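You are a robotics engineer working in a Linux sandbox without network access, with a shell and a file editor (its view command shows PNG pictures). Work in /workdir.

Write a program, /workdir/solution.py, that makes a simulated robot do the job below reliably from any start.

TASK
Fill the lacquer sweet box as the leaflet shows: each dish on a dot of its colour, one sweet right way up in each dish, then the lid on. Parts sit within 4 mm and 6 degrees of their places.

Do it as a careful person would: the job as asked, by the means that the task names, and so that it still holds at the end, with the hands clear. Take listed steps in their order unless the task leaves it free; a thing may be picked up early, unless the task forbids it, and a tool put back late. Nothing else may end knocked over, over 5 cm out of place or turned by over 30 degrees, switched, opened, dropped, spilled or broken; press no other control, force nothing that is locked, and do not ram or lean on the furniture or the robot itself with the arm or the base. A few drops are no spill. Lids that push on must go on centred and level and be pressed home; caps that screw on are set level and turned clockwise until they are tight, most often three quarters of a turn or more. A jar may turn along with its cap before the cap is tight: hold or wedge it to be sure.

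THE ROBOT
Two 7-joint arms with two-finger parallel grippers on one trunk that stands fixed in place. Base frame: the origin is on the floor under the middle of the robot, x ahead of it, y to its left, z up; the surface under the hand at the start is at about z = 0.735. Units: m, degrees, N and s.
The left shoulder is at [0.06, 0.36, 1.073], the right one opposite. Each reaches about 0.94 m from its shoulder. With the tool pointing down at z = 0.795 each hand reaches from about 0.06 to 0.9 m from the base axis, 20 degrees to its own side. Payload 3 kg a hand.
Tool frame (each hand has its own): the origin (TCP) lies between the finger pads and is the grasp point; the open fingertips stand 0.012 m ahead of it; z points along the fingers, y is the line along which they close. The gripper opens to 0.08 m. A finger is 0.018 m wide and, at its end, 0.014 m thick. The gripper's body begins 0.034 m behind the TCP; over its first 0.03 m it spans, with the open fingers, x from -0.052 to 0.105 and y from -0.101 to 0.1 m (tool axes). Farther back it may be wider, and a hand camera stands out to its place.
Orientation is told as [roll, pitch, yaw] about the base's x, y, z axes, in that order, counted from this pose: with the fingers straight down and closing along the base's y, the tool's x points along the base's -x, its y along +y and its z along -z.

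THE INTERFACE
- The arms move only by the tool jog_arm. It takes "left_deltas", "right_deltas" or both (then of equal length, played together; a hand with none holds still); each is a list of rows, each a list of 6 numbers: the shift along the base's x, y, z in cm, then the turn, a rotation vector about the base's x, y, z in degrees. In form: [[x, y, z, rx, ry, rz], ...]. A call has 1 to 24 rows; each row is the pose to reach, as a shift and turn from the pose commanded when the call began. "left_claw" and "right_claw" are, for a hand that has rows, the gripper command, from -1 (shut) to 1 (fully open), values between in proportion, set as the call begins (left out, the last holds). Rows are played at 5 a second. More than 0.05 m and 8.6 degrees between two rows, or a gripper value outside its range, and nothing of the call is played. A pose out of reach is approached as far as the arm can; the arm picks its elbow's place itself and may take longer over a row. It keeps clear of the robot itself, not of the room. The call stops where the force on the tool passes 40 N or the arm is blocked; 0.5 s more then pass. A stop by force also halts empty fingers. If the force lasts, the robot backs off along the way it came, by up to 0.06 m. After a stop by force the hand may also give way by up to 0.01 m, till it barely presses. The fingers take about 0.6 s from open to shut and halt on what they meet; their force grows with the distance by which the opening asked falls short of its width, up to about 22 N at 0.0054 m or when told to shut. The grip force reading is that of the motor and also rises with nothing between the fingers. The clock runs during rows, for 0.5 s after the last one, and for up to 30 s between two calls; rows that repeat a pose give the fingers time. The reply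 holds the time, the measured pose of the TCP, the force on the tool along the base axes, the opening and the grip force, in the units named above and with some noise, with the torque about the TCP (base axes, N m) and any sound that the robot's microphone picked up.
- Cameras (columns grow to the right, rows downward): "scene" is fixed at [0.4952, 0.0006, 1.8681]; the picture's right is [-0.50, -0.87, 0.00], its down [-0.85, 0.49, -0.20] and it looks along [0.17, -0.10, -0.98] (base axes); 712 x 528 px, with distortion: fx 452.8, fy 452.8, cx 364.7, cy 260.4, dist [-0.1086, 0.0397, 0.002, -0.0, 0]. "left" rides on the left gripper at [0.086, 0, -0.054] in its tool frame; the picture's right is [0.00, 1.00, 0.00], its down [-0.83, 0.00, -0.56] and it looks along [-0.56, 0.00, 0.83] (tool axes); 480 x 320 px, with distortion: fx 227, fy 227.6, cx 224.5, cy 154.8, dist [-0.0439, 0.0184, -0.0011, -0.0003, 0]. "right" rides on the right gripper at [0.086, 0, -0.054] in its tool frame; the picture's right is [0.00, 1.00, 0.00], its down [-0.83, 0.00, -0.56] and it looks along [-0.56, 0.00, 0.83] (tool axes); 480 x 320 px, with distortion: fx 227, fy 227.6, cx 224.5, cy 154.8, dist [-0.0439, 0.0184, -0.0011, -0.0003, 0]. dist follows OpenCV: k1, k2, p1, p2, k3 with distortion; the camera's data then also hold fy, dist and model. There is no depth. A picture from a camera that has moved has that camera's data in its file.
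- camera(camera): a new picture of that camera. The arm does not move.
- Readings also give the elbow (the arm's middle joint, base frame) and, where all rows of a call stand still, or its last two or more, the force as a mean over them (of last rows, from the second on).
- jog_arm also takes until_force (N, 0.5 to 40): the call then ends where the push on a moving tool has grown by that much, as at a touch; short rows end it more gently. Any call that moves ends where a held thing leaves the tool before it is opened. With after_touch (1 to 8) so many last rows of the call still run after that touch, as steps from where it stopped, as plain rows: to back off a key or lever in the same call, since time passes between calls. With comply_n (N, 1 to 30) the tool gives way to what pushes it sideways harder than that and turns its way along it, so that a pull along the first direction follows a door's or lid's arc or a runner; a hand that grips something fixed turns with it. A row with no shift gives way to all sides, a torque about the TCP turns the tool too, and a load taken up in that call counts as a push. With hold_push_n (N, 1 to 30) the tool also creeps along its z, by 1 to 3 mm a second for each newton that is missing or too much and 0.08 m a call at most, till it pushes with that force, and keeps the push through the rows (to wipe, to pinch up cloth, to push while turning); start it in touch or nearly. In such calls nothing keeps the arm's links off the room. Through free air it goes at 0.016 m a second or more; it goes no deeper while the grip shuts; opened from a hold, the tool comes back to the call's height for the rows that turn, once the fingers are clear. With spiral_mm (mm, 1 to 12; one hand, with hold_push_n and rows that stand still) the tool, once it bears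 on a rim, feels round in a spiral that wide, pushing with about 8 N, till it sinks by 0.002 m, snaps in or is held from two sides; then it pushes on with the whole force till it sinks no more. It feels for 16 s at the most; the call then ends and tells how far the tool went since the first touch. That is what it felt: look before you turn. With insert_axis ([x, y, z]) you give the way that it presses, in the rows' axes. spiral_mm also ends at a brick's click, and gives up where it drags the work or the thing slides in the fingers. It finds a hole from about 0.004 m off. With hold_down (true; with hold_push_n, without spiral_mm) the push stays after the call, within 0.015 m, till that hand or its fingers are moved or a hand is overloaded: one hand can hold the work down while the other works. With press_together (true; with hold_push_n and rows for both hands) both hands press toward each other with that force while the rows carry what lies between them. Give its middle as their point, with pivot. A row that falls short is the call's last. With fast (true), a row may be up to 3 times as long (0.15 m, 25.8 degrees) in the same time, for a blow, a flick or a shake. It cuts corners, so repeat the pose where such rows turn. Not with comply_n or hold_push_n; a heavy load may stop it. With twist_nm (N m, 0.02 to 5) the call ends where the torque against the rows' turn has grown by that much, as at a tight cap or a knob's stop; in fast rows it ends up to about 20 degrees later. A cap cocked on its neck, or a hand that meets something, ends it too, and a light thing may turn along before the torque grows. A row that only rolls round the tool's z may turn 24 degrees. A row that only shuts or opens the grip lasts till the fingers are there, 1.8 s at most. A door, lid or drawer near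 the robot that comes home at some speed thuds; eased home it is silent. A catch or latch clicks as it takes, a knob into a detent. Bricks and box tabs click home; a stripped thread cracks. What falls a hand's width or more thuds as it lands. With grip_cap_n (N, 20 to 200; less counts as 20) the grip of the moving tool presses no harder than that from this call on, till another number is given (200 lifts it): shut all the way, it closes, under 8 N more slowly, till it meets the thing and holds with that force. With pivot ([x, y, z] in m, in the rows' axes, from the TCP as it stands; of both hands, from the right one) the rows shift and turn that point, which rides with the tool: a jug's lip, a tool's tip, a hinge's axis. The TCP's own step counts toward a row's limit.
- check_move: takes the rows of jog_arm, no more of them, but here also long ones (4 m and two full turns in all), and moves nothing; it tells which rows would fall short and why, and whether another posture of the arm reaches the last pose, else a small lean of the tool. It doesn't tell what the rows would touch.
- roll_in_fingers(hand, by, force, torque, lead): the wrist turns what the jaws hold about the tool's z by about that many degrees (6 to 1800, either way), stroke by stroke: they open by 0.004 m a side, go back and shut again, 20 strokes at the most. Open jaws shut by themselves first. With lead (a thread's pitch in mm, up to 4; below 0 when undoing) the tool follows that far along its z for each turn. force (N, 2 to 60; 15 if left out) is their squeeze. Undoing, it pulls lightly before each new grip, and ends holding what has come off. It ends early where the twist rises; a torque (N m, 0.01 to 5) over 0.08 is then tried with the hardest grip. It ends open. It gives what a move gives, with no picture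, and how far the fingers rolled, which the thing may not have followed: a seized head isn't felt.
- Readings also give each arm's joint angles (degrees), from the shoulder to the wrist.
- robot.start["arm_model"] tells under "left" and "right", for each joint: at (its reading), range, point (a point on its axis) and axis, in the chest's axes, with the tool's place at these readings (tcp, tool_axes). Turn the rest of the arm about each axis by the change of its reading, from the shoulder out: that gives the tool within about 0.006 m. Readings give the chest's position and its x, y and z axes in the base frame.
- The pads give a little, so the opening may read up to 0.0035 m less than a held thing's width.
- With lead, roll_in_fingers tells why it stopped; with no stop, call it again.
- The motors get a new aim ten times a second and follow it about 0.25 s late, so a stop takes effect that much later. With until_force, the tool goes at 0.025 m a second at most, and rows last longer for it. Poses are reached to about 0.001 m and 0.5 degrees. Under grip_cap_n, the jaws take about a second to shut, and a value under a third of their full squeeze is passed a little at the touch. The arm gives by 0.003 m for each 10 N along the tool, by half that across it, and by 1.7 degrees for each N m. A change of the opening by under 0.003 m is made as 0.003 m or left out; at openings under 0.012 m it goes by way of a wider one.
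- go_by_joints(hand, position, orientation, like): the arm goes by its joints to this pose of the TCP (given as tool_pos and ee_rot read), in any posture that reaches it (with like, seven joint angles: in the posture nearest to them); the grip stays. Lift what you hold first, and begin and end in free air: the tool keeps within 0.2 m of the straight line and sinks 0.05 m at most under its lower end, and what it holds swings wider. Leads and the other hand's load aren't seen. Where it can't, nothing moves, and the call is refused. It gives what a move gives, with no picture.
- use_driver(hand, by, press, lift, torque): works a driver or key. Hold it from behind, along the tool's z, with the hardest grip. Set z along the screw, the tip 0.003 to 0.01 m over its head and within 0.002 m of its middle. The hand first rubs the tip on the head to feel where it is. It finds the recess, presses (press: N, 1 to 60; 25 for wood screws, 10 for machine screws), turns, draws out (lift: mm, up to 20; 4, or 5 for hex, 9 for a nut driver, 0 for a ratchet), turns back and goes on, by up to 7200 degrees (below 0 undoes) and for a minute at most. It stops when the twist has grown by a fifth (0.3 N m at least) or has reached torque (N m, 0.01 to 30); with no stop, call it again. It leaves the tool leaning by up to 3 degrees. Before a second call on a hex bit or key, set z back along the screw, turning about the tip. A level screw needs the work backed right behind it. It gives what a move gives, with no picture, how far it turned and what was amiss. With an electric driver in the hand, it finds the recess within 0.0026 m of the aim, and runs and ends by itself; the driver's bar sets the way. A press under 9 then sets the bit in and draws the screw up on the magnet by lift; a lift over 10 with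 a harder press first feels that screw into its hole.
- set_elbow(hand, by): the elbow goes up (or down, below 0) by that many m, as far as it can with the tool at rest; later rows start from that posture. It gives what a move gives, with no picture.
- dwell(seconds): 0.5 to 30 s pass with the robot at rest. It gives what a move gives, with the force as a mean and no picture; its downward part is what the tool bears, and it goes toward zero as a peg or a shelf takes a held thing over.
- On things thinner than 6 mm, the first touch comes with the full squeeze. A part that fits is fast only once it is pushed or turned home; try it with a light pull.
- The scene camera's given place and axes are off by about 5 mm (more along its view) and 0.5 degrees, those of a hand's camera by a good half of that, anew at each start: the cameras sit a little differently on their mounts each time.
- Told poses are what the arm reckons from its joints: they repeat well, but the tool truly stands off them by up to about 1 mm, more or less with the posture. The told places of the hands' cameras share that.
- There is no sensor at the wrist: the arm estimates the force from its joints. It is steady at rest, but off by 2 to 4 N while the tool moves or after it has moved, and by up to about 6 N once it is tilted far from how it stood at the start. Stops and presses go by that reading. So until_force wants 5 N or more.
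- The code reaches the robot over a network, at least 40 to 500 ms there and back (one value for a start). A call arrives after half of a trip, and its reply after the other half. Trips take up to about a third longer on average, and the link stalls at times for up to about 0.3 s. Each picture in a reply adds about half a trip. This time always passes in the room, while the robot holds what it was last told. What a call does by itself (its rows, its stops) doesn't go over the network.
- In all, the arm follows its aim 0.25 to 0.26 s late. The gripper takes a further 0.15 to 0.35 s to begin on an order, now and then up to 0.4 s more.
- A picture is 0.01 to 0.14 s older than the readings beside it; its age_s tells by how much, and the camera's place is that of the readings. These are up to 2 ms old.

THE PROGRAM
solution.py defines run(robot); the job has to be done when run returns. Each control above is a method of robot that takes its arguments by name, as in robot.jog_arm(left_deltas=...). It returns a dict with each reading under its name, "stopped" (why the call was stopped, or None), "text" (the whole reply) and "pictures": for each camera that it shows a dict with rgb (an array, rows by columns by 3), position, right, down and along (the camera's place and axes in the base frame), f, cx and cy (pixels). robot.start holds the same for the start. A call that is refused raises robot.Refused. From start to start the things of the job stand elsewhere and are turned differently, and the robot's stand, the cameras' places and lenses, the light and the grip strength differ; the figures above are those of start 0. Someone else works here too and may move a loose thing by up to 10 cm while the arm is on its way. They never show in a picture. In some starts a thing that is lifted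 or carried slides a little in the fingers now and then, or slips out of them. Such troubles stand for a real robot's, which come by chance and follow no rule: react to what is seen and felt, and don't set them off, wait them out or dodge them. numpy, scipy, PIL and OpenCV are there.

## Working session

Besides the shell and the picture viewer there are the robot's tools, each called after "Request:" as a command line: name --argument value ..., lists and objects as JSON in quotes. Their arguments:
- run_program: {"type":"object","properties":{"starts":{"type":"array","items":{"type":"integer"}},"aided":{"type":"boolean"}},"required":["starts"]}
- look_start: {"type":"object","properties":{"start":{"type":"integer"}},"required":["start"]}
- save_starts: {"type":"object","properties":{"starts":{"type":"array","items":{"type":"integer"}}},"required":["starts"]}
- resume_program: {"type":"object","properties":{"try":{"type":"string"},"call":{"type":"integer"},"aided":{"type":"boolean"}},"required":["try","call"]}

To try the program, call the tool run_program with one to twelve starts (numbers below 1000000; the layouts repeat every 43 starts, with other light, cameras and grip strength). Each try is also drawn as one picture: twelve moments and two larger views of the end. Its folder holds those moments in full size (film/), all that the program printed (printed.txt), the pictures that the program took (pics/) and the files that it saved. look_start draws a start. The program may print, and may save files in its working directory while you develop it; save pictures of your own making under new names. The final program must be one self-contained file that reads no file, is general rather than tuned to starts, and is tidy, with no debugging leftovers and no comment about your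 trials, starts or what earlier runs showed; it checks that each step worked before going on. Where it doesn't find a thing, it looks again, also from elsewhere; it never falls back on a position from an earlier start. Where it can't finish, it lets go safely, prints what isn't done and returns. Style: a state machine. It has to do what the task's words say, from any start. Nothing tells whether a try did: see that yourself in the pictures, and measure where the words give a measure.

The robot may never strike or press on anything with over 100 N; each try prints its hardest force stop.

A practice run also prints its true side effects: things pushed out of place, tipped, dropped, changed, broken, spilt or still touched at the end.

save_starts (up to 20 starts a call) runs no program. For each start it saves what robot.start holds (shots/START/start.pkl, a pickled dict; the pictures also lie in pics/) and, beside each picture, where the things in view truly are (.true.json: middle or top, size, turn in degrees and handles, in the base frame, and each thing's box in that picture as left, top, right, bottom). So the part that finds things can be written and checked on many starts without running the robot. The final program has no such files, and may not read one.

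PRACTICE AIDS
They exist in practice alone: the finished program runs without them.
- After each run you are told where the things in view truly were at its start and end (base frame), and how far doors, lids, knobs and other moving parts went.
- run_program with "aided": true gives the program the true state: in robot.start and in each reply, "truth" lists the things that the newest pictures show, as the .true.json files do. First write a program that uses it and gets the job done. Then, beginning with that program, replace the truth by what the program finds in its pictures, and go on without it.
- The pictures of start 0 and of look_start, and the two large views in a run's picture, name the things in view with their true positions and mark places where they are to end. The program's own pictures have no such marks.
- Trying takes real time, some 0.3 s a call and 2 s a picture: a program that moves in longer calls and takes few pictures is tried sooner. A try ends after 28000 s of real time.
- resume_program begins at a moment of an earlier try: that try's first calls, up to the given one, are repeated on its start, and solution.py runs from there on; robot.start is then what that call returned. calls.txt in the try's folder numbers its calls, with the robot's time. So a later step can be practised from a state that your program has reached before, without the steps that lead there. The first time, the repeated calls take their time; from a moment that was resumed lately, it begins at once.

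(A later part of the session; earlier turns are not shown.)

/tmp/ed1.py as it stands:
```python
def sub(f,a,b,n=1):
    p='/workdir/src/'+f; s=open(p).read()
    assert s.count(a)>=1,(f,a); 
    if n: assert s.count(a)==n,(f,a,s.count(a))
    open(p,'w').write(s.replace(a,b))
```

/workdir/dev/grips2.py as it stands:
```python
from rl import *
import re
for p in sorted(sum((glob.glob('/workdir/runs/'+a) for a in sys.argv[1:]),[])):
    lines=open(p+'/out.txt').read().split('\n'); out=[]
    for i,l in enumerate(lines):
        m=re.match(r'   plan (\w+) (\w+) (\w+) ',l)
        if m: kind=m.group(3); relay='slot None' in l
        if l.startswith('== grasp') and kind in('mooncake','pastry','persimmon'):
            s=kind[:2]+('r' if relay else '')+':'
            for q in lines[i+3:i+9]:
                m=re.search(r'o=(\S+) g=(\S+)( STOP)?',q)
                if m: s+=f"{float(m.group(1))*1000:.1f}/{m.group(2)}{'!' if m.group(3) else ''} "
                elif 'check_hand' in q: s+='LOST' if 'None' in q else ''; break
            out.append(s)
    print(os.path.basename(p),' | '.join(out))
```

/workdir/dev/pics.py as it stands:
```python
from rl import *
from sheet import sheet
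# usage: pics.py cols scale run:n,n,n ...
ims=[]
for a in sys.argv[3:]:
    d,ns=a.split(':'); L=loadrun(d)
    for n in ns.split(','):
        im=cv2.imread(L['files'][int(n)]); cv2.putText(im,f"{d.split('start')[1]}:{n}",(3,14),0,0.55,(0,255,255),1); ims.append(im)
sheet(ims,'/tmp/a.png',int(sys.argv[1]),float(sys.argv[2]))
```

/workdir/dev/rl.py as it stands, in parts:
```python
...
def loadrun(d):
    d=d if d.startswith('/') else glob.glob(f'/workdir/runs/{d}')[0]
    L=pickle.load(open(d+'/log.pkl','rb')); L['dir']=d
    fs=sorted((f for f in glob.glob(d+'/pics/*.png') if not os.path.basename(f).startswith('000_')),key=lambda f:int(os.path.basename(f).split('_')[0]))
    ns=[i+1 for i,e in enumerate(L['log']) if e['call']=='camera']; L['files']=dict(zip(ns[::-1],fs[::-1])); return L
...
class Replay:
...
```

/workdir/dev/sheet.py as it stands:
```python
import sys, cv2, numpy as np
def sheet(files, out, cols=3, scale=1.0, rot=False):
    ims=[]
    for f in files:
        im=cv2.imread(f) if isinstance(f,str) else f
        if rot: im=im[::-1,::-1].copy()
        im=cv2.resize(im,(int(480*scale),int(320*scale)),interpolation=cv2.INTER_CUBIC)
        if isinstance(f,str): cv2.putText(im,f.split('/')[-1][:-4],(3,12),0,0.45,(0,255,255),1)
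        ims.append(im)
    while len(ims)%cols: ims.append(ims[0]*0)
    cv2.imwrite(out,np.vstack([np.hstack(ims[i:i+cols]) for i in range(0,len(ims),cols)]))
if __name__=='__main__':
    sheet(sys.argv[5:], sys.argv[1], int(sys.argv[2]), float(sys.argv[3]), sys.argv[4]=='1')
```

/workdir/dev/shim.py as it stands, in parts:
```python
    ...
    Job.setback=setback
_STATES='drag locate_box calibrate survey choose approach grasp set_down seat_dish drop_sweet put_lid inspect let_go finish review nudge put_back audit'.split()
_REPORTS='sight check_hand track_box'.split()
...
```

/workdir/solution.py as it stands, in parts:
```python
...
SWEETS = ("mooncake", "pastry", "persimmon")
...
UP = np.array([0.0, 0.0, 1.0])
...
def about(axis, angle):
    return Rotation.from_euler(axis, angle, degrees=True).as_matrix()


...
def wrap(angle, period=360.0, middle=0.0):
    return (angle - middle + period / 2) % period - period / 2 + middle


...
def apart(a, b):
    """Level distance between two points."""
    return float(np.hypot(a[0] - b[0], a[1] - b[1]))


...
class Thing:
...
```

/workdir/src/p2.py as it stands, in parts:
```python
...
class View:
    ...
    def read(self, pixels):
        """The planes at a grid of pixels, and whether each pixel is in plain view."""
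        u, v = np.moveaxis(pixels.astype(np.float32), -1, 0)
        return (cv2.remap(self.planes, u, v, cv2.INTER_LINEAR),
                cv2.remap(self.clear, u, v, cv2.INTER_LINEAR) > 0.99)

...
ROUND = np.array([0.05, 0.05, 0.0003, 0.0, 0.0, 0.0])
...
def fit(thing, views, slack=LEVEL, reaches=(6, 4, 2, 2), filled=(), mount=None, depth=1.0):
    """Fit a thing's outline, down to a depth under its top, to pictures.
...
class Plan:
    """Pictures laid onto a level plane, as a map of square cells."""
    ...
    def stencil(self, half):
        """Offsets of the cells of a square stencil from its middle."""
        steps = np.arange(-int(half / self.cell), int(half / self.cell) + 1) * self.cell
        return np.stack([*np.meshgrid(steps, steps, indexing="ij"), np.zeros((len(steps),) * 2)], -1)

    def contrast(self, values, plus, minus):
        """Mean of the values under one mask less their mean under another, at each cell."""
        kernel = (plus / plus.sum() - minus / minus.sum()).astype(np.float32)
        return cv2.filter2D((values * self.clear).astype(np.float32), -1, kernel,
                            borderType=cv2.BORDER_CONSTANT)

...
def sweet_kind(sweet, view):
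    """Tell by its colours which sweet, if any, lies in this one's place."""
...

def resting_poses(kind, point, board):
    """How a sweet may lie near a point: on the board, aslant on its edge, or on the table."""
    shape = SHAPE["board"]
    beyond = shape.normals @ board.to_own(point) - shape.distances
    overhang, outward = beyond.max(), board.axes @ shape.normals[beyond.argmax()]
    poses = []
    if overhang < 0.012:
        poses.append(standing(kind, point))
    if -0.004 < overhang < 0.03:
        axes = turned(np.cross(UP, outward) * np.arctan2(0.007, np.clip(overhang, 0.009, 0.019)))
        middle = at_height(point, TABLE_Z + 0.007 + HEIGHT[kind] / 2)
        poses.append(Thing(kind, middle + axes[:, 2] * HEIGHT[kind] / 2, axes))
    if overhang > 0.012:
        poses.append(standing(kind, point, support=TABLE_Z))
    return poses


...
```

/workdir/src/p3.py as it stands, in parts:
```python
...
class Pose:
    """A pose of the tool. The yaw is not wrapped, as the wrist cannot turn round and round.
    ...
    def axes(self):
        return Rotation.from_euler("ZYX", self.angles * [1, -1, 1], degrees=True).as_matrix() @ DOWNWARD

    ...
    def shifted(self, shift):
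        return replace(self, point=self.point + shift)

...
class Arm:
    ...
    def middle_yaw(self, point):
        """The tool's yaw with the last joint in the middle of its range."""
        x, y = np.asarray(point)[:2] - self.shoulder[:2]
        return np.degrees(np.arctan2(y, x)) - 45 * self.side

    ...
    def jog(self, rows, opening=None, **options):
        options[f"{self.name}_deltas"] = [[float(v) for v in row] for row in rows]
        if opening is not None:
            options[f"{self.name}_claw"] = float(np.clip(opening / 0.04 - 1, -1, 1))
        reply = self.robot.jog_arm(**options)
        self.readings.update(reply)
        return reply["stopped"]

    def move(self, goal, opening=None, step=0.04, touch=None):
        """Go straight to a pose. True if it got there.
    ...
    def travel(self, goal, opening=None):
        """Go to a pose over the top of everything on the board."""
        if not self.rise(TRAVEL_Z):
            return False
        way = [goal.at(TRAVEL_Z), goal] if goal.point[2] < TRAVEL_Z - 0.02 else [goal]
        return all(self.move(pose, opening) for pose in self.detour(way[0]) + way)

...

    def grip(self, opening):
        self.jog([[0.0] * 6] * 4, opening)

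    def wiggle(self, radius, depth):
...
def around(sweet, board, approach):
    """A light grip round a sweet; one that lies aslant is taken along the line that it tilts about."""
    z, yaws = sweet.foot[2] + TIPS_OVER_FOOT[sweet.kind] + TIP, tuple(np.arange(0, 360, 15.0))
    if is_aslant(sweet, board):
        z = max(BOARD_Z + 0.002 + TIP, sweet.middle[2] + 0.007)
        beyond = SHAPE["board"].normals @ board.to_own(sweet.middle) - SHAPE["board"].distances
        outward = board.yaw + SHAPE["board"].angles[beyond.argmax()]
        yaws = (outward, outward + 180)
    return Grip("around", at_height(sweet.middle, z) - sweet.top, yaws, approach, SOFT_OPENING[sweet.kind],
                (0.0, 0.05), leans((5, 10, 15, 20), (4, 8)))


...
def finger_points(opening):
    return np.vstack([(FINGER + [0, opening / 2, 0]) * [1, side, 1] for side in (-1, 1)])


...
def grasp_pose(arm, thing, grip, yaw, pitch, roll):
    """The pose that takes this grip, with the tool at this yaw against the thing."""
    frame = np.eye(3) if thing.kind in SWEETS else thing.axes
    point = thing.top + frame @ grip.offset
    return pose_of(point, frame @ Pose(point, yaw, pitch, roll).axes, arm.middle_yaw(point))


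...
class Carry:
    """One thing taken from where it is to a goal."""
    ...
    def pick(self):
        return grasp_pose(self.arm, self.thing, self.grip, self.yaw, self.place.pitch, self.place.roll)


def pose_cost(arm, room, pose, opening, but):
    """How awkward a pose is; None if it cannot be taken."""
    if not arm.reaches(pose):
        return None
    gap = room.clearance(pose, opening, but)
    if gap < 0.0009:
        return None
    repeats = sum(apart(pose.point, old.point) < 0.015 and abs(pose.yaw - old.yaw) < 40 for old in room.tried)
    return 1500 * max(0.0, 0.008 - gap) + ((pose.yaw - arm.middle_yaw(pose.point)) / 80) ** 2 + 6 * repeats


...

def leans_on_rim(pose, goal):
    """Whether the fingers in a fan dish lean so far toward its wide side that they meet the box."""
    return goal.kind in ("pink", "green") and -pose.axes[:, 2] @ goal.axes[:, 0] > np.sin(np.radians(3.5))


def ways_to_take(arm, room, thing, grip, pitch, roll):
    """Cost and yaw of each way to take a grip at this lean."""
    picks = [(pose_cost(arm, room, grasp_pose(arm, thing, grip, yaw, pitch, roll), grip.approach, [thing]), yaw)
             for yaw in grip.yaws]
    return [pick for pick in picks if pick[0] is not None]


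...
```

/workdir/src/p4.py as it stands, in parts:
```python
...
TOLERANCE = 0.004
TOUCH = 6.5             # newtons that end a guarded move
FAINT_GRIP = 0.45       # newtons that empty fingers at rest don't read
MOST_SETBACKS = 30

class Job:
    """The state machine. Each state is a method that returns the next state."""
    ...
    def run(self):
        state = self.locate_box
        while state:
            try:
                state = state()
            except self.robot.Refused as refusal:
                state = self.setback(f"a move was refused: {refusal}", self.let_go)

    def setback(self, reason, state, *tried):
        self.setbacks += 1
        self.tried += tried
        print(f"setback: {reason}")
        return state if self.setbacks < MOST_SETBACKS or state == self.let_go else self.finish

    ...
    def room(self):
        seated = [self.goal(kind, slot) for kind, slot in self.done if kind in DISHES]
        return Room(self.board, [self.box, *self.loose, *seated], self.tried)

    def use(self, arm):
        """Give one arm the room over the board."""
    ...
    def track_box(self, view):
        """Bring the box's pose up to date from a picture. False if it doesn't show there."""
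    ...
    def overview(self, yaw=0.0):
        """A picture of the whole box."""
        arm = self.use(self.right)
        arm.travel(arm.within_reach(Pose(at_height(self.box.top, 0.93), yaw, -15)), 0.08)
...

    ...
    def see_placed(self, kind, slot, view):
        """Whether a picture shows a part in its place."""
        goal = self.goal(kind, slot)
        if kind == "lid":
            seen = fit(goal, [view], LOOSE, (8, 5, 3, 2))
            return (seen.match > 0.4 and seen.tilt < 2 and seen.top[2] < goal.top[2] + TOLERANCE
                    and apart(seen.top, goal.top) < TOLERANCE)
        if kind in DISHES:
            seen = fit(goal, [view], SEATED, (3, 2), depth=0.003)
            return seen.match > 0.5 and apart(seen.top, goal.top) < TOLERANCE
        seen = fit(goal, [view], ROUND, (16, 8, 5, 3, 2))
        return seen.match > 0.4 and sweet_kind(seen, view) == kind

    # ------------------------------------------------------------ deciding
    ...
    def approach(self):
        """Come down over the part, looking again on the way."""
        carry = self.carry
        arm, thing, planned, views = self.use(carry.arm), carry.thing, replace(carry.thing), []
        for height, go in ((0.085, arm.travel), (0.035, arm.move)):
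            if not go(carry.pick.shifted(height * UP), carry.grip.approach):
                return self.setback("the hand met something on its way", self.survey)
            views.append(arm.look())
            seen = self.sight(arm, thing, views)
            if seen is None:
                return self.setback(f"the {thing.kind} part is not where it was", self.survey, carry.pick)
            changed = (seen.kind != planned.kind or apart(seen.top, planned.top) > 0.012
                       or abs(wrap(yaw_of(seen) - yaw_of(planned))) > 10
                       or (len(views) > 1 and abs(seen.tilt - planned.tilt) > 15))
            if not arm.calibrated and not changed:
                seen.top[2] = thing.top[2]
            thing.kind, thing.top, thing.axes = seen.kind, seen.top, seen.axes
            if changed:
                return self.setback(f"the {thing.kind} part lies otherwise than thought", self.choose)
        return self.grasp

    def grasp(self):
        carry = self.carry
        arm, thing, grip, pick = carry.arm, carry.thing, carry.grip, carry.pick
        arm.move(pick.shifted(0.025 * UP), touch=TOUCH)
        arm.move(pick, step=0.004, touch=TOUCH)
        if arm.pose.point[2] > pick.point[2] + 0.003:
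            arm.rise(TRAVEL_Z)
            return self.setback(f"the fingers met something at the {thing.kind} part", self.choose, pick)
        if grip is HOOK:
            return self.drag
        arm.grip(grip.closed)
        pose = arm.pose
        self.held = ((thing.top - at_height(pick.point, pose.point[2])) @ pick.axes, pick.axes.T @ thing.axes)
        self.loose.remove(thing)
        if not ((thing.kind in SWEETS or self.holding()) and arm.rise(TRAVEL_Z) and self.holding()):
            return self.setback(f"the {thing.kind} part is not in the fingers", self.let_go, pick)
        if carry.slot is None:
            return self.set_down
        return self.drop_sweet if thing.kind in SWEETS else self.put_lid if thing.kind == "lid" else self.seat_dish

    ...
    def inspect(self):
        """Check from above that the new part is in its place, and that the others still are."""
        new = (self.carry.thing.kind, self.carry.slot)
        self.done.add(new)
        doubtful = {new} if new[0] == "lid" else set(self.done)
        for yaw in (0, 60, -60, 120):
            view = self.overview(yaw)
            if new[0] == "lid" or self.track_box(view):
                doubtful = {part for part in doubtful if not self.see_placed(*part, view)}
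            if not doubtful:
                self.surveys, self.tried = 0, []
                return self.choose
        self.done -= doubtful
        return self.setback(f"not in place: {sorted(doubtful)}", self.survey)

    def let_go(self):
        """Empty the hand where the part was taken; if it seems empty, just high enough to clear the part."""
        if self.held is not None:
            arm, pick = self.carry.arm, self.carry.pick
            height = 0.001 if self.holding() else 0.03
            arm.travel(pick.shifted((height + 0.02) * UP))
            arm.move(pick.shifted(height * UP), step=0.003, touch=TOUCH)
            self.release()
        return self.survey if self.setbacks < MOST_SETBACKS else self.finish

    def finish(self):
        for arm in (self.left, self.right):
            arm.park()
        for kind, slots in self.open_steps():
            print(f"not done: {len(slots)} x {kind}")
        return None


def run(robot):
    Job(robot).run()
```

```bash
cd /workdir; python dev/grips2.py '028_start26' '028_start24' | cut -c300-900; awk '/plan right around pastry.*tilt [1-9]/{c++} c>=1' runs/028_start26/out.txt | grep -A14 "plan right around pastry" | grep -E "plan|sight|t=" | sed -E 's/ m [0-9.]+ sh [0-9.]+//' | cut -c1-230 | head -64
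```

```text
 pa:35.2/9.7! 41.3/0.1 LOST | pa:34.8/8.7! 40.8/0.2 LOST | pa:41.2/1.3 41.2/1.6 41.2/0.3  | pa:35.0/8.7! 41.3/0.1 LOST | pa:35.1/9.2! 41.1/0.1 LOST | pa:35.1/8.8! 40.6/0.1 LOST | pa:41.1/1.4! 41.1/1.2 41.1/0.9  | pe:39.6/8.5 39.6/8.6 39.6/7.8 
! 41.4/0.0 LOST | par:42.2/0.2 40.3/0.0 LOST | par:42.2/0.1 42.2/0.1 LOST | par:42.2/0.1 42.2/0.1 LOST | par:42.2/0.0 42.2/0.0 LOST | par:41.0/0.1 41.0/0.1 LOST | pa:41.0/0.0 41.0/0.3  | pe:39.9/9.8 39.9/9.7 39.9/9.4 
   plan right around pastry [0.4483, -0.1558, 0.7663] yaw -0.0 tilt 20.2 | true [0.452, -0.155, 0.753] yaw -139.0 tilt 23 err [0.6, -0.8, 1.5] -> slot None [0.519, -0.16, 0.778] pick [0.0, -0.0, 0.0] place [45.0, -0.0, 0.0] cost 2
291 t=506.4 r [0.453, -0.156, 0.8472] [0.2, -0.1, -0.1] F[2.1, 2.5, -0.1] o=0.0619 g=0.1
   sight pastry [0.4474, -0.1547, 0.7662] yaw -0.0 tilt 20.2 | true [0.452, -0.155, 0.753] yaw -139.0 tilt 23 err [-0.3, 0.3, 1.5]
293 t=507.8 r [0.4517, -0.1546, 0.7959] [-0.2, 0.2, 0.0] F[2.5, 0.5, 1.1] o=0.0619 g=0.0
   sight pastry [0.4474, -0.1549, 0.7662] yaw -0.0 tilt 20.2 | true [0.452, -0.155, 0.753] yaw -139.0 tilt 23 err [-0.3, 0.1, 1.4]
295 t=509.2 r [0.4519, -0.1548, 0.7871] [-0.1, -0.4, 0.0] F[1.7, 1.2, 1.1] o=0.0619 g=0.0
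296 t=511.4 r [0.4516, -0.1553, 0.7614] [0.2, 0.0, 0.5] F[0.6, 1.1, 0.5] o=0.0619 g=0.1
297 t=513.0 r [0.4516, -0.1553, 0.7612] [0.2, 0.1, 0.5] F[0.7, 1.1, 0.4] o=0.041 g=1.2
298 t=514.6 r [0.4512, -0.1555, 0.8378] [0.1, 0.0, 0.5] F[1.2, 2.4, -0.2] o=0.041 g=1.8
299 t=516.6 r [0.5236, -0.1599, 0.8378] [-0.2, 0.2, 44.7] F[0.9, -0.1, 0.3] o=0.041 g=0.9
   plan right around pastry [0.519, -0.1602, 0.772] yaw 0.0 tilt 0.0 | true [0.452, -0.155, 0.753] yaw -139.0 tilt 23 err [67.0, -5.2, 6.5] -> slot 3 [0.664, -0.071, 0.781] pick [75.0, -0.0, 0.0] place [105.0, -0.0, 0.0] cost 10 c
304 t=525.4 r [0.5188, -0.16, 0.8524] [0.2, 0.3, 74.9] F[2.0, 1.7, -0.7] o=0.0623 g=0.0
   sight pastry [0.5252, -0.1576, 0.772] yaw 0.0 tilt 0.0 | true [0.526, -0.157, 0.759] yaw -97.0 tilt 0 err [-0.8, -0.6, 0.5]
306 t=526.8 r [0.5249, -0.1575, 0.8029] [0.0, -0.2, 75.0] F[2.2, 1.2, 1.2] o=0.0623 g=0.1
   sight pastry [0.5254, -0.1574, 0.7723] yaw 0.0 tilt 0.0 | true [0.526, -0.157, 0.759] yaw -97.0 tilt 0 err [-0.6, -0.4, 0.8]
308 t=528.1 r [0.5252, -0.1574, 0.7938] [0.0, -0.2, 74.9] F[2.4, 0.6, 1.7] o=0.0623 g=0.1
309 t=530.3 r [0.5264, -0.1575, 0.7684] [-0.2, 0.5, 74.9] F[0.8, 2.1, 1.1] o=0.0623 g=0.1
310 t=531.7 r [0.5263, -0.1573, 0.7683] [-0.2, 0.5, 74.9] F[0.8, 2.1, 0.6] o=0.0403 g=1.4 STOP stopped in row 2 (right hand): the held thing left the tool; the commanded pose is now the
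311 t=533.3 r [0.5259, -0.1578, 0.8373] [-0.3, 0.5, 74.9] F[1.7, 2.0, 0.5] o=0.0403 g=1.5
312 t=535.2 r [0.6642, -0.071, 0.8331] [0.1, -0.1, 105.0] F[0.7, 0.2, 1.4] o=0.0403 g=2.1
   plan right around pastry [0.4469, -0.5094, 0.7663] yaw -0.0 tilt 20.2 | true [0.451, -0.509, 0.753] yaw -86.0 tilt 22 err [0.2, -0.4, 1.5] -> slot None [0.519, -0.52, 0.778] pick [0.0, -0.0, 0.0] place [-0.0, -0.0, 0.0] cost 0 
321 t=550.4 r [0.451, -0.5094, 0.846] [0.1, 0.3, 0.3] F[1.6, 3.3, 1.3] o=0.0619 g=0.0
   sight pastry [0.4457, -0.5091, 0.7661] yaw -0.0 tilt 20.2 | true [0.451, -0.509, 0.753] yaw -86.0 tilt 22 err [-1.0, -0.1, 1.4]
323 t=551.8 r [0.45, -0.5091, 0.7963] [-0.1, -0.2, 0.3] F[0.9, 0.5, 1.0] o=0.0619 g=0.2
   sight pastry [0.4456, -0.5089, 0.766] yaw -0.0 tilt 20.2 | true [0.451, -0.509, 0.753] yaw -86.0 tilt 22 err [-1.0, 0.1, 1.3]
325 t=553.3 r [0.4502, -0.5089, 0.787] [0.1, 0.2, -0.3] F[1.5, 1.1, 1.7] o=0.0619 g=0.0
326 t=555.5 r [0.4502, -0.5084, 0.7609] [-0.2, -0.2, 0.3] F[1.4, 1.1, 1.2] o=0.0619 g=0.1
327 t=557.2 r [0.4502, -0.5084, 0.7606] [-0.2, -0.2, 0.3] F[1.3, 1.2, 1.2] o=0.0414 g=0.2 STOP stopped in row 2 (right hand): the held thing left the tool; the commanded pose is now the
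328 t=559.0 r [0.4493, -0.5083, 0.8378] [-0.2, -0.2, 0.3] F[0.5, 1.3, 0.1] o=0.0414 g=0.0
   plan right around pastry [0.4463, -0.509, 0.7662] yaw -0.0 tilt 20.2 | true [0.45, -0.509, 0.753] yaw -84.0 tilt 21 err [0.6, -0.0, 1.5] -> slot None [0.519, -0.52, 0.778] pick [180.0, -0.0, 0.0] place [60.0, -0.0, 0.0] cost 5 
353 t=606.5 r [0.4826, -0.392, 0.8668] [0.0, -1.2, 149.9] F[1.4, 1.5, -0.6] o=0.0619 g=0.2
354 t=608.1 r [0.4508, -0.5091, 0.8463] [-0.2, 0.2, 179.9] F[3.0, 1.2, 0.6] o=0.0619 g=0.1
   sight pastry [0.4475, -0.5089, 0.7661] yaw -0.0 tilt 20.2 | true [0.45, -0.509, 0.753] yaw -84.0 tilt 21 err [1.8, 0.1, 1.3]
356 t=609.5 r [0.4526, -0.5084, 0.7966] [0.3, -0.1, 179.8] F[1.1, 1.4, 1.3] o=0.0619 g=0.0
   sight pastry [0.4474, -0.5088, 0.7657] yaw -0.0 tilt 20.2 | true [0.45, -0.509, 0.753] yaw -84.0 tilt 21 err [1.7, 0.2, 0.9]
358 t=611.0 r [0.4516, -0.5091, 0.7857] [-0.1, 0.1, -179.7] F[1.1, 1.3, 0.1] o=0.0619 g=0.1
359 t=613.1 r [0.4514, -0.5089, 0.7608] [-0.1, 0.1, -179.7] F[1.7, 1.2, 1.6] o=0.0619 g=0.0
360 t=615.6 r [0.4516, -0.5088, 0.7609] [0.3, -0.2, -179.7] F[1.8, 1.6, 1.1] o=0.0422 g=0.2
361 t=617.2 r [0.4508, -0.5085, 0.8376] [-0.1, 0.1, -179.7] F[1.1, 2.1, 0.4] o=0.0403 g=0.0
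   plan right around pastry [0.4459, -0.509, 0.7662] yaw -0.0 tilt 20.2 | true [0.45, -0.509, 0.753] yaw -84.0 tilt 21 err [0.2, -0.0, 1.5] -> slot None [0.519, -0.52, 0.778] pick [0.0, -0.0, 0.0] place [-0.0, -0.0, 0.0] cost 6 cp
386 t=663.3 r [0.4506, -0.5095, 0.8466] [-0.2, -0.4, 0.2] F[1.2, 1.5, 0.2] o=0.0619 g=0.1
   sight pastry [0.4453, -0.5089, 0.7661] yaw -0.0 tilt 20.2 | true [0.45, -0.509, 0.753] yaw -84.0 tilt 21 err [-0.4, 0.1, 1.4]
388 t=664.7 r [0.4498, -0.5084, 0.796] [0.1, 0.0, -0.3] F[0.2, 1.3, 0.6] o=0.0619 g=0.3
   sight pastry [0.4453, -0.5088, 0.7658] yaw -0.0 tilt 20.2 | true [0.45, -0.509, 0.753] yaw -84.0 tilt 21 err [-0.4, 0.2, 1.1]
390 t=666.0 r [0.4493, -0.5093, 0.7865] [0.1, 0.0, 0.3] F[0.8, 0.9, 1.4] o=0.0619 g=0.0
391 t=668.2 r [0.4495, -0.5084, 0.7603] [0.1, 0.0, 0.3] F[0.6, 1.2, 1.9] o=0.0619 g=0.1
392 t=670.5 r [0.4495, -0.5083, 0.7605] [0.1, 0.0, 0.3] F[0.2, 1.7, 2.4] o=0.0422 g=0.1
393 t=672.1 r [0.4491, -0.5087, 0.8379] [0.1, 0.0, 0.3] F[1.3, 0.7, -0.7] o=0.0422 g=0.1
   plan right around pastry [0.4459, -0.5086, 0.7662] yaw -0.0 tilt 20.2 | true [0.45, -0.508, 0.753] yaw -83.0 tilt 21 err [0.2, -0.6, 1.5] -> slot None [0.519, -0.52, 0.778] pick [180.0, -0.0, 0.0] place [60.0, -0.0, 0.0] cost 1
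417 t=717.3 r [0.4806, -0.3965, 0.8673] [0.2, -1.1, 150.0] F[2.3, 2.3, -0.1] o=0.0619 g=0.0
418 t=719.1 r [0.4502, -0.5081, 0.8463] [-0.1, 0.3, 179.9] F[1.0, 1.8, 1.0] o=0.0619 g=0.1
   sight pastry [0.4468, -0.508, 0.766] yaw -0.0 tilt 20.2 | true [0.45, -0.508, 0.753] yaw -83.0 tilt 21 err [1.1, 0.0, 1.3]
420 t=720.5 r [0.4515, -0.5081, 0.7967] [-0.3, -0.1, -179.7] F[2.0, 0.5, 0.4] o=0.0619 g=0.1
   sight pastry [0.4467, -0.508, 0.7656] yaw -0.0 tilt 20.2 | true [0.45, -0.508, 0.753] yaw -83.0 tilt 21 err [1.0, 0.0, 0.8]
422 t=721.9 r [0.4504, -0.5077, 0.7853] [0.3, 0.0, -179.8] F[1.9, 1.9, 0.9] o=0.0619 g=0.0
423 t=724.1 r [0.4509, -0.5082, 0.7609] [0.2, 0.0, 179.7] F[1.4, 0.7, 2.0] o=0.0619 g=0.1
424 t=726.6 r [0.4509, -0.5082, 0.7609] [0.2, 0.0, 179.7] F[1.4, 0.7, 2.1] o=0.0422 g=0.1
425 t=728.2 r [0.4509, -0.5079, 0.8383] [0.2, 0.0, 179.7] F[2.3, 2.0, 0.5] o=0.0422 g=0.1
   plan right around pastry [0.4463, -0.5086, 0.7662] yaw -0.0 tilt 20.2 | true [0.45, -0.508, 0.753] yaw -83.0 tilt 21 err [0.6, -0.6, 1.5] -> slot None [0.519, -0.52, 0.778] pick [0.0, -0.0, 0.0] place [-0.0, -0.0, 0.0] cost 12 
450 t=776.1 r [0.451, -0.509, 0.8458] [0.3, -0.3, 0.0] F[2.5, 1.3, 0.5] o=0.0619 g=0.1
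   sight pastry [0.4446, -0.5084, 0.7661] yaw -0.0 tilt 20.2 | true [0.45, -0.508, 0.753] yaw -83.0 tilt 21 err [-1.1, -0.3, 1.4]
452 t=777.5 r [0.4489, -0.5079, 0.7966] [-0.2, 0.0, 0.0] F[0.4, 0.9, 0.4] o=0.0619 g=0.1
   sight pastry [0.4445, -0.5083, 0.7658] yaw -0.0 tilt 20.2 | true [0.45, -0.508, 0.753] yaw -83.0 tilt 21 err [-1.1, -0.3, 1.1]
454 t=778.9 r [0.4489, -0.509, 0.7861] [-0.2, 0.0, 0.0] F[1.2, 1.3, 1.9] o=0.0619 g=0.1
```

```bash
cd /workdir; python - <<'E'
exec(open('/tmp/ed1.py').read())
sub('p2.py','''def resting_poses(kind, point, board):''','''def top_in_dish(goal, view):
    """The middle of a sweet's top near its goal: a pastry's dot, a persimmon's calyx, a mooncake's face."""
    plan = Plan([view], goal.top, (0.045, 0.045), goal.top[2], 0.0005)
    orange = plan.warmth * (plan.light + 3)
    values, inner, edge, outer = {"pastry": (-plan.tint, 0.0, 0.0046, 0.008),
                                  "persimmon": (-orange, 0.0, 0.009, 0.014),
                                  "mooncake": (orange, 0.018, 0.0208, 0.024)}[goal.kind]
    radius = np.linalg.norm(plan.stencil(outer), axis=-1)
    score = plan.contrast(values, (radius >= inner) & (radius < edge), (radius >= edge) & (radius < outer))
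    score[np.linalg.norm(plan.points - goal.top, axis=-1) > 0.018] = -np.inf
    return plan.points[np.unravel_index(score.argmax(), score.shape)]


def resting_poses(kind, point, board):''')
sub('p3.py','''    def grip(self, opening):
        self.jog([[0.0] * 6] * 4, opening)
''','''    def grip(self, opening, gently=False):
        self.jog([[0.0] * 6] * 4, opening, grip_cap_n=20 if gently else 200)
''')
sub('p3.py','''one that lies aslant is taken along the line that it tilts about."""''','''one that lies aslant is taken near the line that it tilts about."""''')
sub('p3.py','''        yaws = (outward, outward + 180)
''','''        yaws = tuple(outward + half + skew for half, skew in product((0, 180), (0, 25, -25)))
''')
sub('p3.py','''    repeats = sum(apart(pose.point, old.point) < 0.015 and abs(pose.yaw - old.yaw) < 40 for old in room.tried)
    return 1500 * max(0.0, 0.008 - gap) + ((pose.yaw - arm.middle_yaw(pose.point)) / 80) ** 2 + 6 * repeats
''','''    # where something went wrong, close along another line and look from another side
    repeats = sum(weight * max(0.0, 1 - abs(wrap(pose.yaw - old.yaw, period)) / 50)
                  for old in room.tried if apart(pose.point, old.point) < 0.015
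                  for period, weight in ((180, 8), (360, 4)))
    return 1500 * max(0.0, 0.008 - gap) + ((pose.yaw - arm.middle_yaw(pose.point)) / 80) ** 2 + repeats
''')
sub('p3.py','''def leans_on_rim(pose, goal):''','''def tips_on(pose, point):
    """The pose, shifted so that the lowest part of the shut fingers is at a point."""
    tips = finger_points(0.0) @ pose.axes.T
    return replace(pose, point=point - tips[tips[:, 2] < tips[:, 2].min() + 0.0005].mean(0))


def leans_on_rim(pose, goal):''')
sub('p3.py','''    picks = [(pose_cost(arm, room, grasp_pose(arm, thing, grip, yaw, pitch, roll), grip.approach, [thing]), yaw)
             for yaw in grip.yaws]
    return [pick for pick in picks if pick[0] is not None]
''','''    picks = []
    for yaw in grip.yaws:
        pose = grasp_pose(arm, thing, grip, yaw, pitch, roll)
        cost = pose_cost(arm, room, pose, grip.approach, [thing])
        if cost is not None:
            picks.append((cost + 10 * abs(pose.axes[:, 1] @ thing.axes[:, 2]), yaw))
    return picks
''')
sub('p4.py','''        arm.grip(grip.closed)
''','''        arm.grip(grip.closed, gently=thing.kind in SWEETS)
''')
sub('p4.py','''part lies otherwise than thought", self.choose)''','''part lies otherwise than thought", self.choose, planned_pick)''')
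sub('p4.py','''        arm, thing, planned, views = self.use(carry.arm), carry.thing, replace(carry.thing), []
''','''        arm, thing, views = self.use(carry.arm), carry.thing, []
        planned, planned_pick = replace(thing), carry.pick
''')
sub('p4.py','''        seen = fit(goal, [view], ROUND, (16, 8, 5, 3, 2))
        return seen.match > 0.4 and sweet_kind(seen, view) == kind
''','''        seen = replace(goal, top=top_in_dish(goal, view))
        return fit(seen, [view], ROUND, (4, 3, 2)).match > 0.4 and sweet_kind(seen, view) == kind
''')
sub('p4.py','''                self.surveys, self.tried = 0, []
                return self.choose
        self.done -= doubtful
        return self.setback(f"not in place: {sorted(doubtful)}", self.survey)
''','''                self.surveys, self.tried = 0, []
                return self.centre_sweet if new[0] in SWEETS else self.choose
        self.done -= doubtful
        return self.setback(f"not in place: {sorted(doubtful)}", self.survey)

    def centre_sweet(self):
        """Where the new sweet lies off its place, draw it there with the shut fingertips lightly on its top."""
        arm, carry = self.right, self.carry
        for press in (*NUDGE_DEPTHS, None):
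            view = self.overview()
            if not self.track_box(view):
                return self.setback("the box is not where it was", self.locate_box)
            goal = self.goal(carry.thing.kind, carry.slot)
            top = top_in_dish(goal, view)
            if apart(top, goal.top) < 0.7 * TOLERANCE:
                break
            if press is None:
                print(f"a {goal.kind} lies {1000 * apart(top, goal.top):.0f} mm off the middle of its dish")
                break
            pose = tips_on(carry.place, top - press * UP)
            if arm.travel(pose.shifted(0.012 * UP), 0.0):
                arm.move(pose, step=0.002, touch=TOUCH)
                arm.move(arm.pose.shifted(goal.top - top), step=0.001)
        return self.choose
''')
sub('p4.py','''MOST_SETBACKS = 30''','''NUDGE_DEPTHS = (0.0, 0.001, 0.002, 0.003)
MOST_SETBACKS = 30''')
E
sed -i "s/_STATES='drag /_STATES='centre_sweet drag /" dev/shim.py
cat > dev/mkwarm.py <<'E'
# usage: mkwarm.py run call state  -> /tmp/warm.pkl
from rl import *
import io,contextlib
L=loadrun(sys.argv[1]); n=int(sys.argv[2])
code=open(L['dir']+'/solution.py').read().split('# ======== dev shim')[0]; exec(code)
r=Replay(L,n); j=Job(r)
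try:
    with contextlib.redirect_stdout(io.StringIO()): j.run()
except Stop as e: print('stop',e,r.n)
T=lambda t:(t.kind,t.top,t.axes)
c=j.carry
W=dict(start=r.start,readings={k:v for k,v in j.right.readings.items() if k!='pictures'},mount=j.right.mount,box=T(j.box),board=T(j.board),loose=[T(t) for t in j.loose],done=j.done,busy=j.busy.name,tried=[(p.point,p.yaw,p.pitch,p.roll) for p in j.tried],state=sys.argv[3],
  carry=c and (T(c.thing),(c.place.point,c.place.yaw,c.place.pitch,c.place.roll),T(c.goal),c.slot),extra=sys.argv[4] if len(sys.argv)>4 else '')
pickle.dump(W,open('/tmp/warm.pkl','wb')); print(sorted(j.done),[t.kind for t in j.loose],W['carry'] and W['carry'][1:])
E
cat > dev/warm.py <<'E'


def _run(robot):
    W=_pickle.load(open('/tmp/warm.pkl','rb')); type(robot).start=W['start']
    j=Job(robot); j.right.readings.update(W['readings']); j.right.mount=W['mount']; j.right.calibrated=True
    j.box=Thing(*W['box']); j.board=Thing(*W['board']); j.loose=[Thing(*t) for t in W['loose']]; j.done=W['done']; j.busy=getattr(j,W['busy']); j.tried=[Pose(*p) for p in W['tried']]
    if W['carry']: t,p,g,s=W['carry']; j.carry=Carry(j.right,Thing(*t),None,0,Pose(*p),Thing(*g),s,0)
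    j.locate_box=getattr(j,W['state'])
    exec(open('/tmp/warm_extra.py').read(),globals(),dict(j=j,robot=robot))
    j.run()
E
cat > /tmp/warm_extra.py <<'E'
Job.choose=lambda self:None
E
cd dev; python mkwarm.py 028_start22 386 centre_sweet; cd ..; cat src/p[1-9].py dev/shim.py dev/warm.py > solution.py; sed -n 384,389p runs/028_start22/calls.txt | cut -c1-150
```

```text
stop  386
[('green', 1), ('green', 3), ('green', 5), ('mooncake', 2), ('mooncake', 4), ('mooncake', 6), ('pastry', 1), ('pastry', 3), ('pastry', 5), ('persimmon', 0), ('pink', 2), ('pink', 4), ('pink', 6), ('yellow', 0)] ['lid', 'pastry'] ((array([ 0.7 , -0.13,  0.81]), np.float64(59.73177505677765), np.float64(-0.0), np.float64(0.0)), ('lid', array([ 0.7 , -0.13,  0.8 ]), array([[ 1.,  0.,  0.],
       [-0.,  1.,  0.],
       [ 0.,  0.,  1.]])), 0)
384 709.5 s jog_arm
385 712.5 s jog_arm
386 712.7 s camera
387 714.4 s set_elbow
388 717.3 s jog_arm
389 717.6 s camera
```

```bash
cd /workdir; grep -n "loose pastry" runs/028_start22/out.txt | cut -c1-200; cat > /tmp/warm_extra.py <<'E'
Job.choose=lambda self:None
j.carry.thing=j.goal('persimmon',0); j.carry.slot=0
E
```

```text
45:   loose pastry [0.5186, -0.6304, 0.76] yaw 0.0 tilt 0.0 m 0.97 sh 1.00 | true [0.519, -0.631, 0.747] yaw -50.0 tilt 0 err [-0.4, 0.6, 0.5]
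46:   loose pastry [0.4953, -0.1301, 0.772] yaw 0.0 tilt 0.0 m 0.91 sh 1.00 | true [0.496, -0.13, 0.759] yaw -165.0 tilt 0 err [-0.7, -0.1, 0.5]
49:   loose pastry [0.4544, -0.4055, 0.7661] yaw 0.0 tilt 22.5 m 0.61 sh 1.00 | true [0.46, -0.405, 0.755] yaw 167.0 tilt 38 err [-0.8, -0.5, -0.5]
561:   loose pastry [0.5342, -0.3973, 0.772] yaw 0.0 tilt 0.0 m 0.82 sh 1.00 | true [0.534, -0.398, 0.759] yaw -174.0 tilt 0 err [0.2, 0.7, 0.5]
563:   loose pastry [0.8209, -0.1577, 0.7644] yaw 0.0 tilt 37.9 m 0.53 sh 0.69 | true [0.765, -0.131, 0.769] yaw -80.0 tilt 0 err [48.2, -26.7, -14.5]
```

Request:
resume_program --try "028_start22" --call 386 --aided true

```text
start 22: the program ran to its end; ended at 729 s after 10 calls; force stops 0; side effects: none; picture: runs/034_start22/film.png
truly, at the start (base frame, m): pink fan dish middle [0.756, 0.242, 0.761], turned -90.0 degrees; mooncake middle [0.545, -0.381, 0.759], turned -104.0 degrees; green fan dish middle [0.756, 0.1, 0.761], turned -90.0 degrees; white pastry middle [0.496, -0.13, 0.759], turned -165.0 degrees; pink fan dish middle [0.651, 0.1, 0.761], turned -90.0 degrees; mooncake middle [0.548, -0.463, 0.759], turned 92.0 degrees; green fan dish middle [0.665, 0.277, 0.761], turned -106.0 degrees; white pastry middle [0.46, -0.405, 0.755], turned 167.0 degrees; pink fan dish middle [0.522, 0.314, 0.761], turned 82.0 degrees; mooncake middle [0.453, -0.227, 0.754], turned 178.0 degrees; green fan dish middle [0.525, 0.131, 0.761], turned -96.0 degrees; white pastry middle [0.519, -0.631, 0.747], turned -50.0 degrees; yellow six-sided dish middle [0.518, -0.025, 0.761], turned -90.0 degrees; dried persimmon middle [0.522, -0.251, 0.757], turned -90.0 degrees; lacquer lid middle [0.692, -0.435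, 0.768], turned -90.0 degrees; sweet box board middle [0.64, -0.13, 0.741], turned -90.0 degrees
truly, at the end (base frame, m): pink fan dish middle [0.73, -0.074, 0.767], turned 150.0 degrees; mooncake middle [0.731, -0.073, 0.769], turned -88.0 degrees; green fan dish middle [0.665, -0.187, 0.767], turned -30.0 degrees; white pastry middle [0.664, -0.189, 0.769], turned -166.0 degrees; pink fan dish middle [0.633, -0.13, 0.767], turned -90.0 degrees; mooncake middle [0.629, -0.13, 0.769], turned 92.0 degrees; green fan dish middle [0.762, -0.13, 0.767], turned 90.0 degrees; white pastry middle [0.665, -0.072, 0.769], turned -69.0 degrees; pink fan dish middle [0.73, -0.187, 0.767], turned 30.0 degrees; mooncake middle [0.732, -0.189, 0.769], turned -77.0 degrees; green fan dish middle [0.665, -0.075, 0.767], turned -150.0 degrees; white pastry middle [0.765, -0.131, 0.769], turned -80.0 degrees; yellow six-sided dish middle [0.698, -0.131, 0.767], turned -90.0 degrees; dried persimmon middle [0.696, -0.129, 0.767], turned -90.0 degrees; lacquer lid middle [0.692, -0.435, 0.768], turned -90.0 degrees; lacquer sweet box middle [0.698, -0.13, 0.77], turned -90.0 degrees
calls 10 clock 728.4 cpu 1  []
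```

```bash
cd /workdir; cut -c1-170 runs/034_start22/out.txt; cd dev; python pics.py 2 1.2 028_start22:$(sed -n 535,561p ../runs/028_start22/out.txt | grep camera | tail -4 | cut -d' ' -f1 | paste -sd,)
```

```text
== centre_sweet (call 0)
1 t=714.2 r [0.6979, -0.1302, 0.9299] [0.0, 14.8, -0.1] F[-0.7, 0.9, 0.1] o=0.0801 g=0.1
2 t=715.3 r [0.6979, -0.1302, 0.9298] [0.1, 14.8, -0.1] F[-0.7, 0.5, 0.2] o=0.0801 g=0.1
3 camera right
   track_box True box [0.6978, -0.1304, 0.793] yaw -0.2 tilt 0.0 m 0.84 sh 1.00 | true [0.698, -0.13, 0.77] yaw -90.0 tilt 0 err [-0.2, -0.4, 0.0]
4 t=718.7 r [0.695, -0.1287, 0.8376] [0.1, 0.1, 59.9] F[0.8, 0.9, 0.0] o=0.0 g=24.1
5 t=719.9 r [0.6943, -0.1293, 0.8011] [0.1, 0.2, 59.9] F[0.6, -0.3, 0.8] o=0.0 g=24.1
6 t=722.2 r [0.6947, -0.129, 0.7898] [-0.4, -0.4, 59.9] F[0.3, 0.2, 0.6] o=0.0 g=24.1
7 t=723.9 r [0.6976, -0.1304, 0.7899] [-0.4, -0.4, 59.8] F[0.7, 0.7, 0.7] o=0.0 g=24.4
8 t=725.5 r [0.6976, -0.1303, 0.8373] [-0.4, -0.4, 59.9] F[-1.0, 0.1, 0.9] o=0.0 g=23.8
9 t=728.4 r [0.698, -0.1302, 0.9301] [0.1, 15.4, -0.3] F[0.1, 0.6, 0.8] o=0.0801 g=0.1
10 camera right
   track_box True box [0.6978, -0.1302, 0.793] yaw -0.3 tilt 0.0 m 0.85 sh 1.00 | true [0.698, -0.13, 0.77] yaw -90.0 tilt 0 err [-0.2, -0.2, 0.0]
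```

View /tmp/a.png

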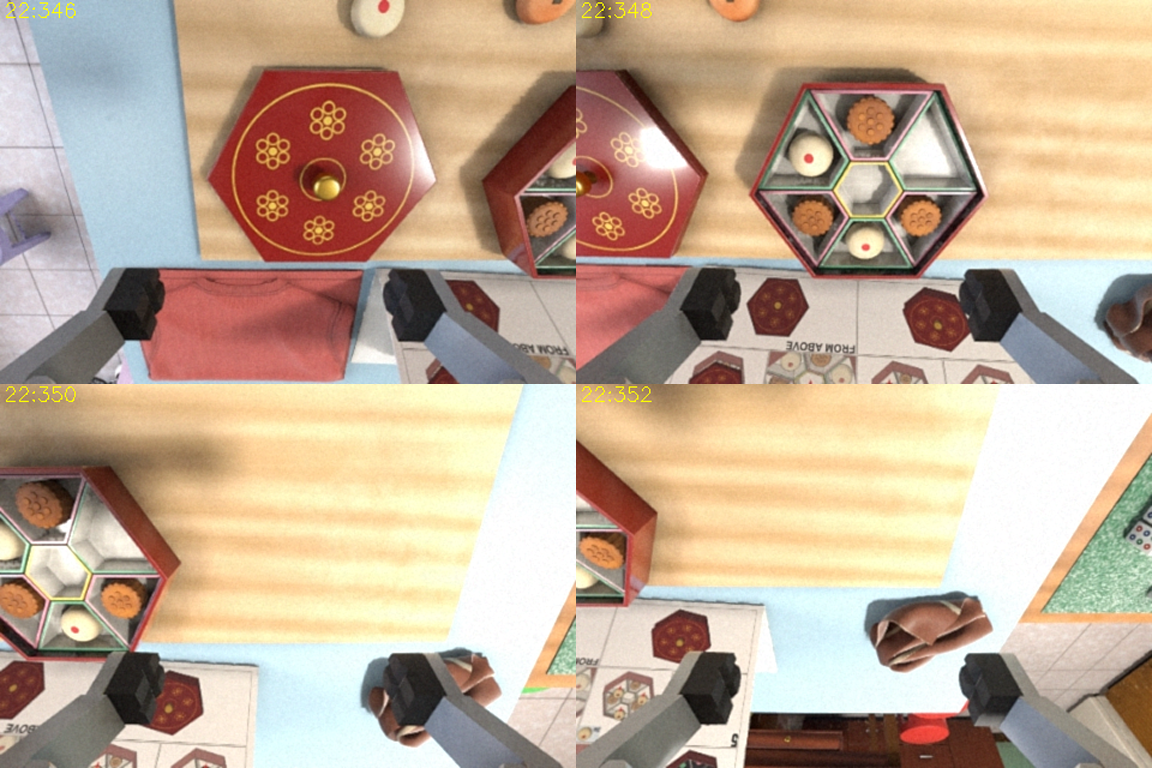

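```bash
cd /workdir; grep -n "== survey" runs/028_start26/out.txt | head -4; cd dev; python mkwarm.py 028_start26 $(grep "== survey" ../runs/028_start26/out.txt | sed -n 2p | grep -o '[0-9]*') survey | cut -c1-300; cat > /tmp/warm_extra.py <<'E'
Job.centre_sweet=lambda self:None
E
```

```text
17:== survey (call 11)
537:== survey (call 335)
587:== survey (call 368)
635:== survey (call 400)
stop  335
[('green', 1), ('green', 3), ('green', 5), ('mooncake', 2), ('mooncake', 4), ('mooncake', 6), ('pastry', 3), ('pastry', 5), ('pink', 2), ('pink', 4), ('pink', 6), ('yellow', 0)] ['lid', 'persimmon'] ((array([ 0.52, -0.52,  0.77]), np.float64(-7.105427357601002e-15), np.float64(-0.0), np.float64(0.0)
       [-0.  ,  1.  , -0.  ],
       [ 0.35,  0.  ,  0.94]])), None)
```

Request:
resume_program --try "028_start26" --call 335 --aided true

```text
start 26: the program ran to its end; ended at 813 s after 144 calls; force stops 0; side effects: none; picture: runs/035_start26/film.png
truly, at the start (base frame, m): pink fan dish middle [0.756, 0.242, 0.761], turned -90.0 degrees; mooncake middle [0.453, -0.308, 0.754], turned -49.0 degrees; green fan dish middle [0.756, 0.1, 0.761], turned -90.0 degrees; white pastry middle [0.453, -0.155, 0.753], turned -139.0 degrees; pink fan dish middle [0.651, 0.1, 0.761], turned -90.0 degrees; mooncake middle [0.522, -0.619, 0.747], turned -8.0 degrees; green fan dish middle [0.651, 0.242, 0.761], turned -90.0 degrees; white pastry middle [0.484, -0.428, 0.759], turned -152.0 degrees; pink fan dish middle [0.546, 0.242, 0.761], turned -90.0 degrees; mooncake middle [0.527, -0.332, 0.759], turned 4.0 degrees; green fan dish middle [0.546, 0.1, 0.761], turned -90.0 degrees; white pastry middle [0.451, -0.509, 0.753], turned -86.0 degrees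; yellow six-sided dish middle [0.503, -0.061, 0.761], turned 149.0 degrees; dried persimmon middle [0.522, -0.251, 0.757], turned -90.0 degrees; lacquer lid middle [0.692, -0.435, 0.768], turned -90.0 degrees; sweet box board middle [0.64, -0.13, 0.741], turned -90.0 degrees
truly, at the end (base frame, m): pink fan dish middle [0.731, -0.187, 0.767], turned 30.0 degrees; mooncake middle [0.631, -0.13, 0.769], turned -32.0 degrees; green fan dish middle [0.666, -0.187, 0.767], turned -30.0 degrees; white pastry middle [0.663, -0.071, 0.769], turned -67.0 degrees; pink fan dish middle [0.73, -0.073, 0.767], turned 150.0 degrees; mooncake middle [0.732, -0.19, 0.769], turned 37.0 degrees; green fan dish middle [0.763, -0.129, 0.767], turned 90.0 degrees; white pastry middle [0.664, -0.189, 0.769], turned -138.0 degrees; pink fan dish middle [0.633, -0.131, 0.767], turned -90.0 degrees; mooncake middle [0.732, -0.072, 0.769], turned 5.0 degrees; green fan dish middle [0.666, -0.074, 0.767], turned -150.0 degrees; white pastry middle [0.765, -0.131, 0.769], turned -13.0 degrees; yellow six-sided dish middle [0.698, -0.13, 0.767], turned 150.0 degrees; dried persimmon middle [0.522, -0.251, 0.757], turned -90.0 degrees; lacquer lid middle [0.692, -0.435, 0.768], turned -90.0 degrees; lacquer sweet box middle [0.698, -0.13, 0.77], turned -90.0 degrees
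calls 144 clock 813.2 cpu 53 27:the pastry part is not in the fingers; 59:the pastry part is not in the fingers; 105:the pastry part is not in the fingers []
```

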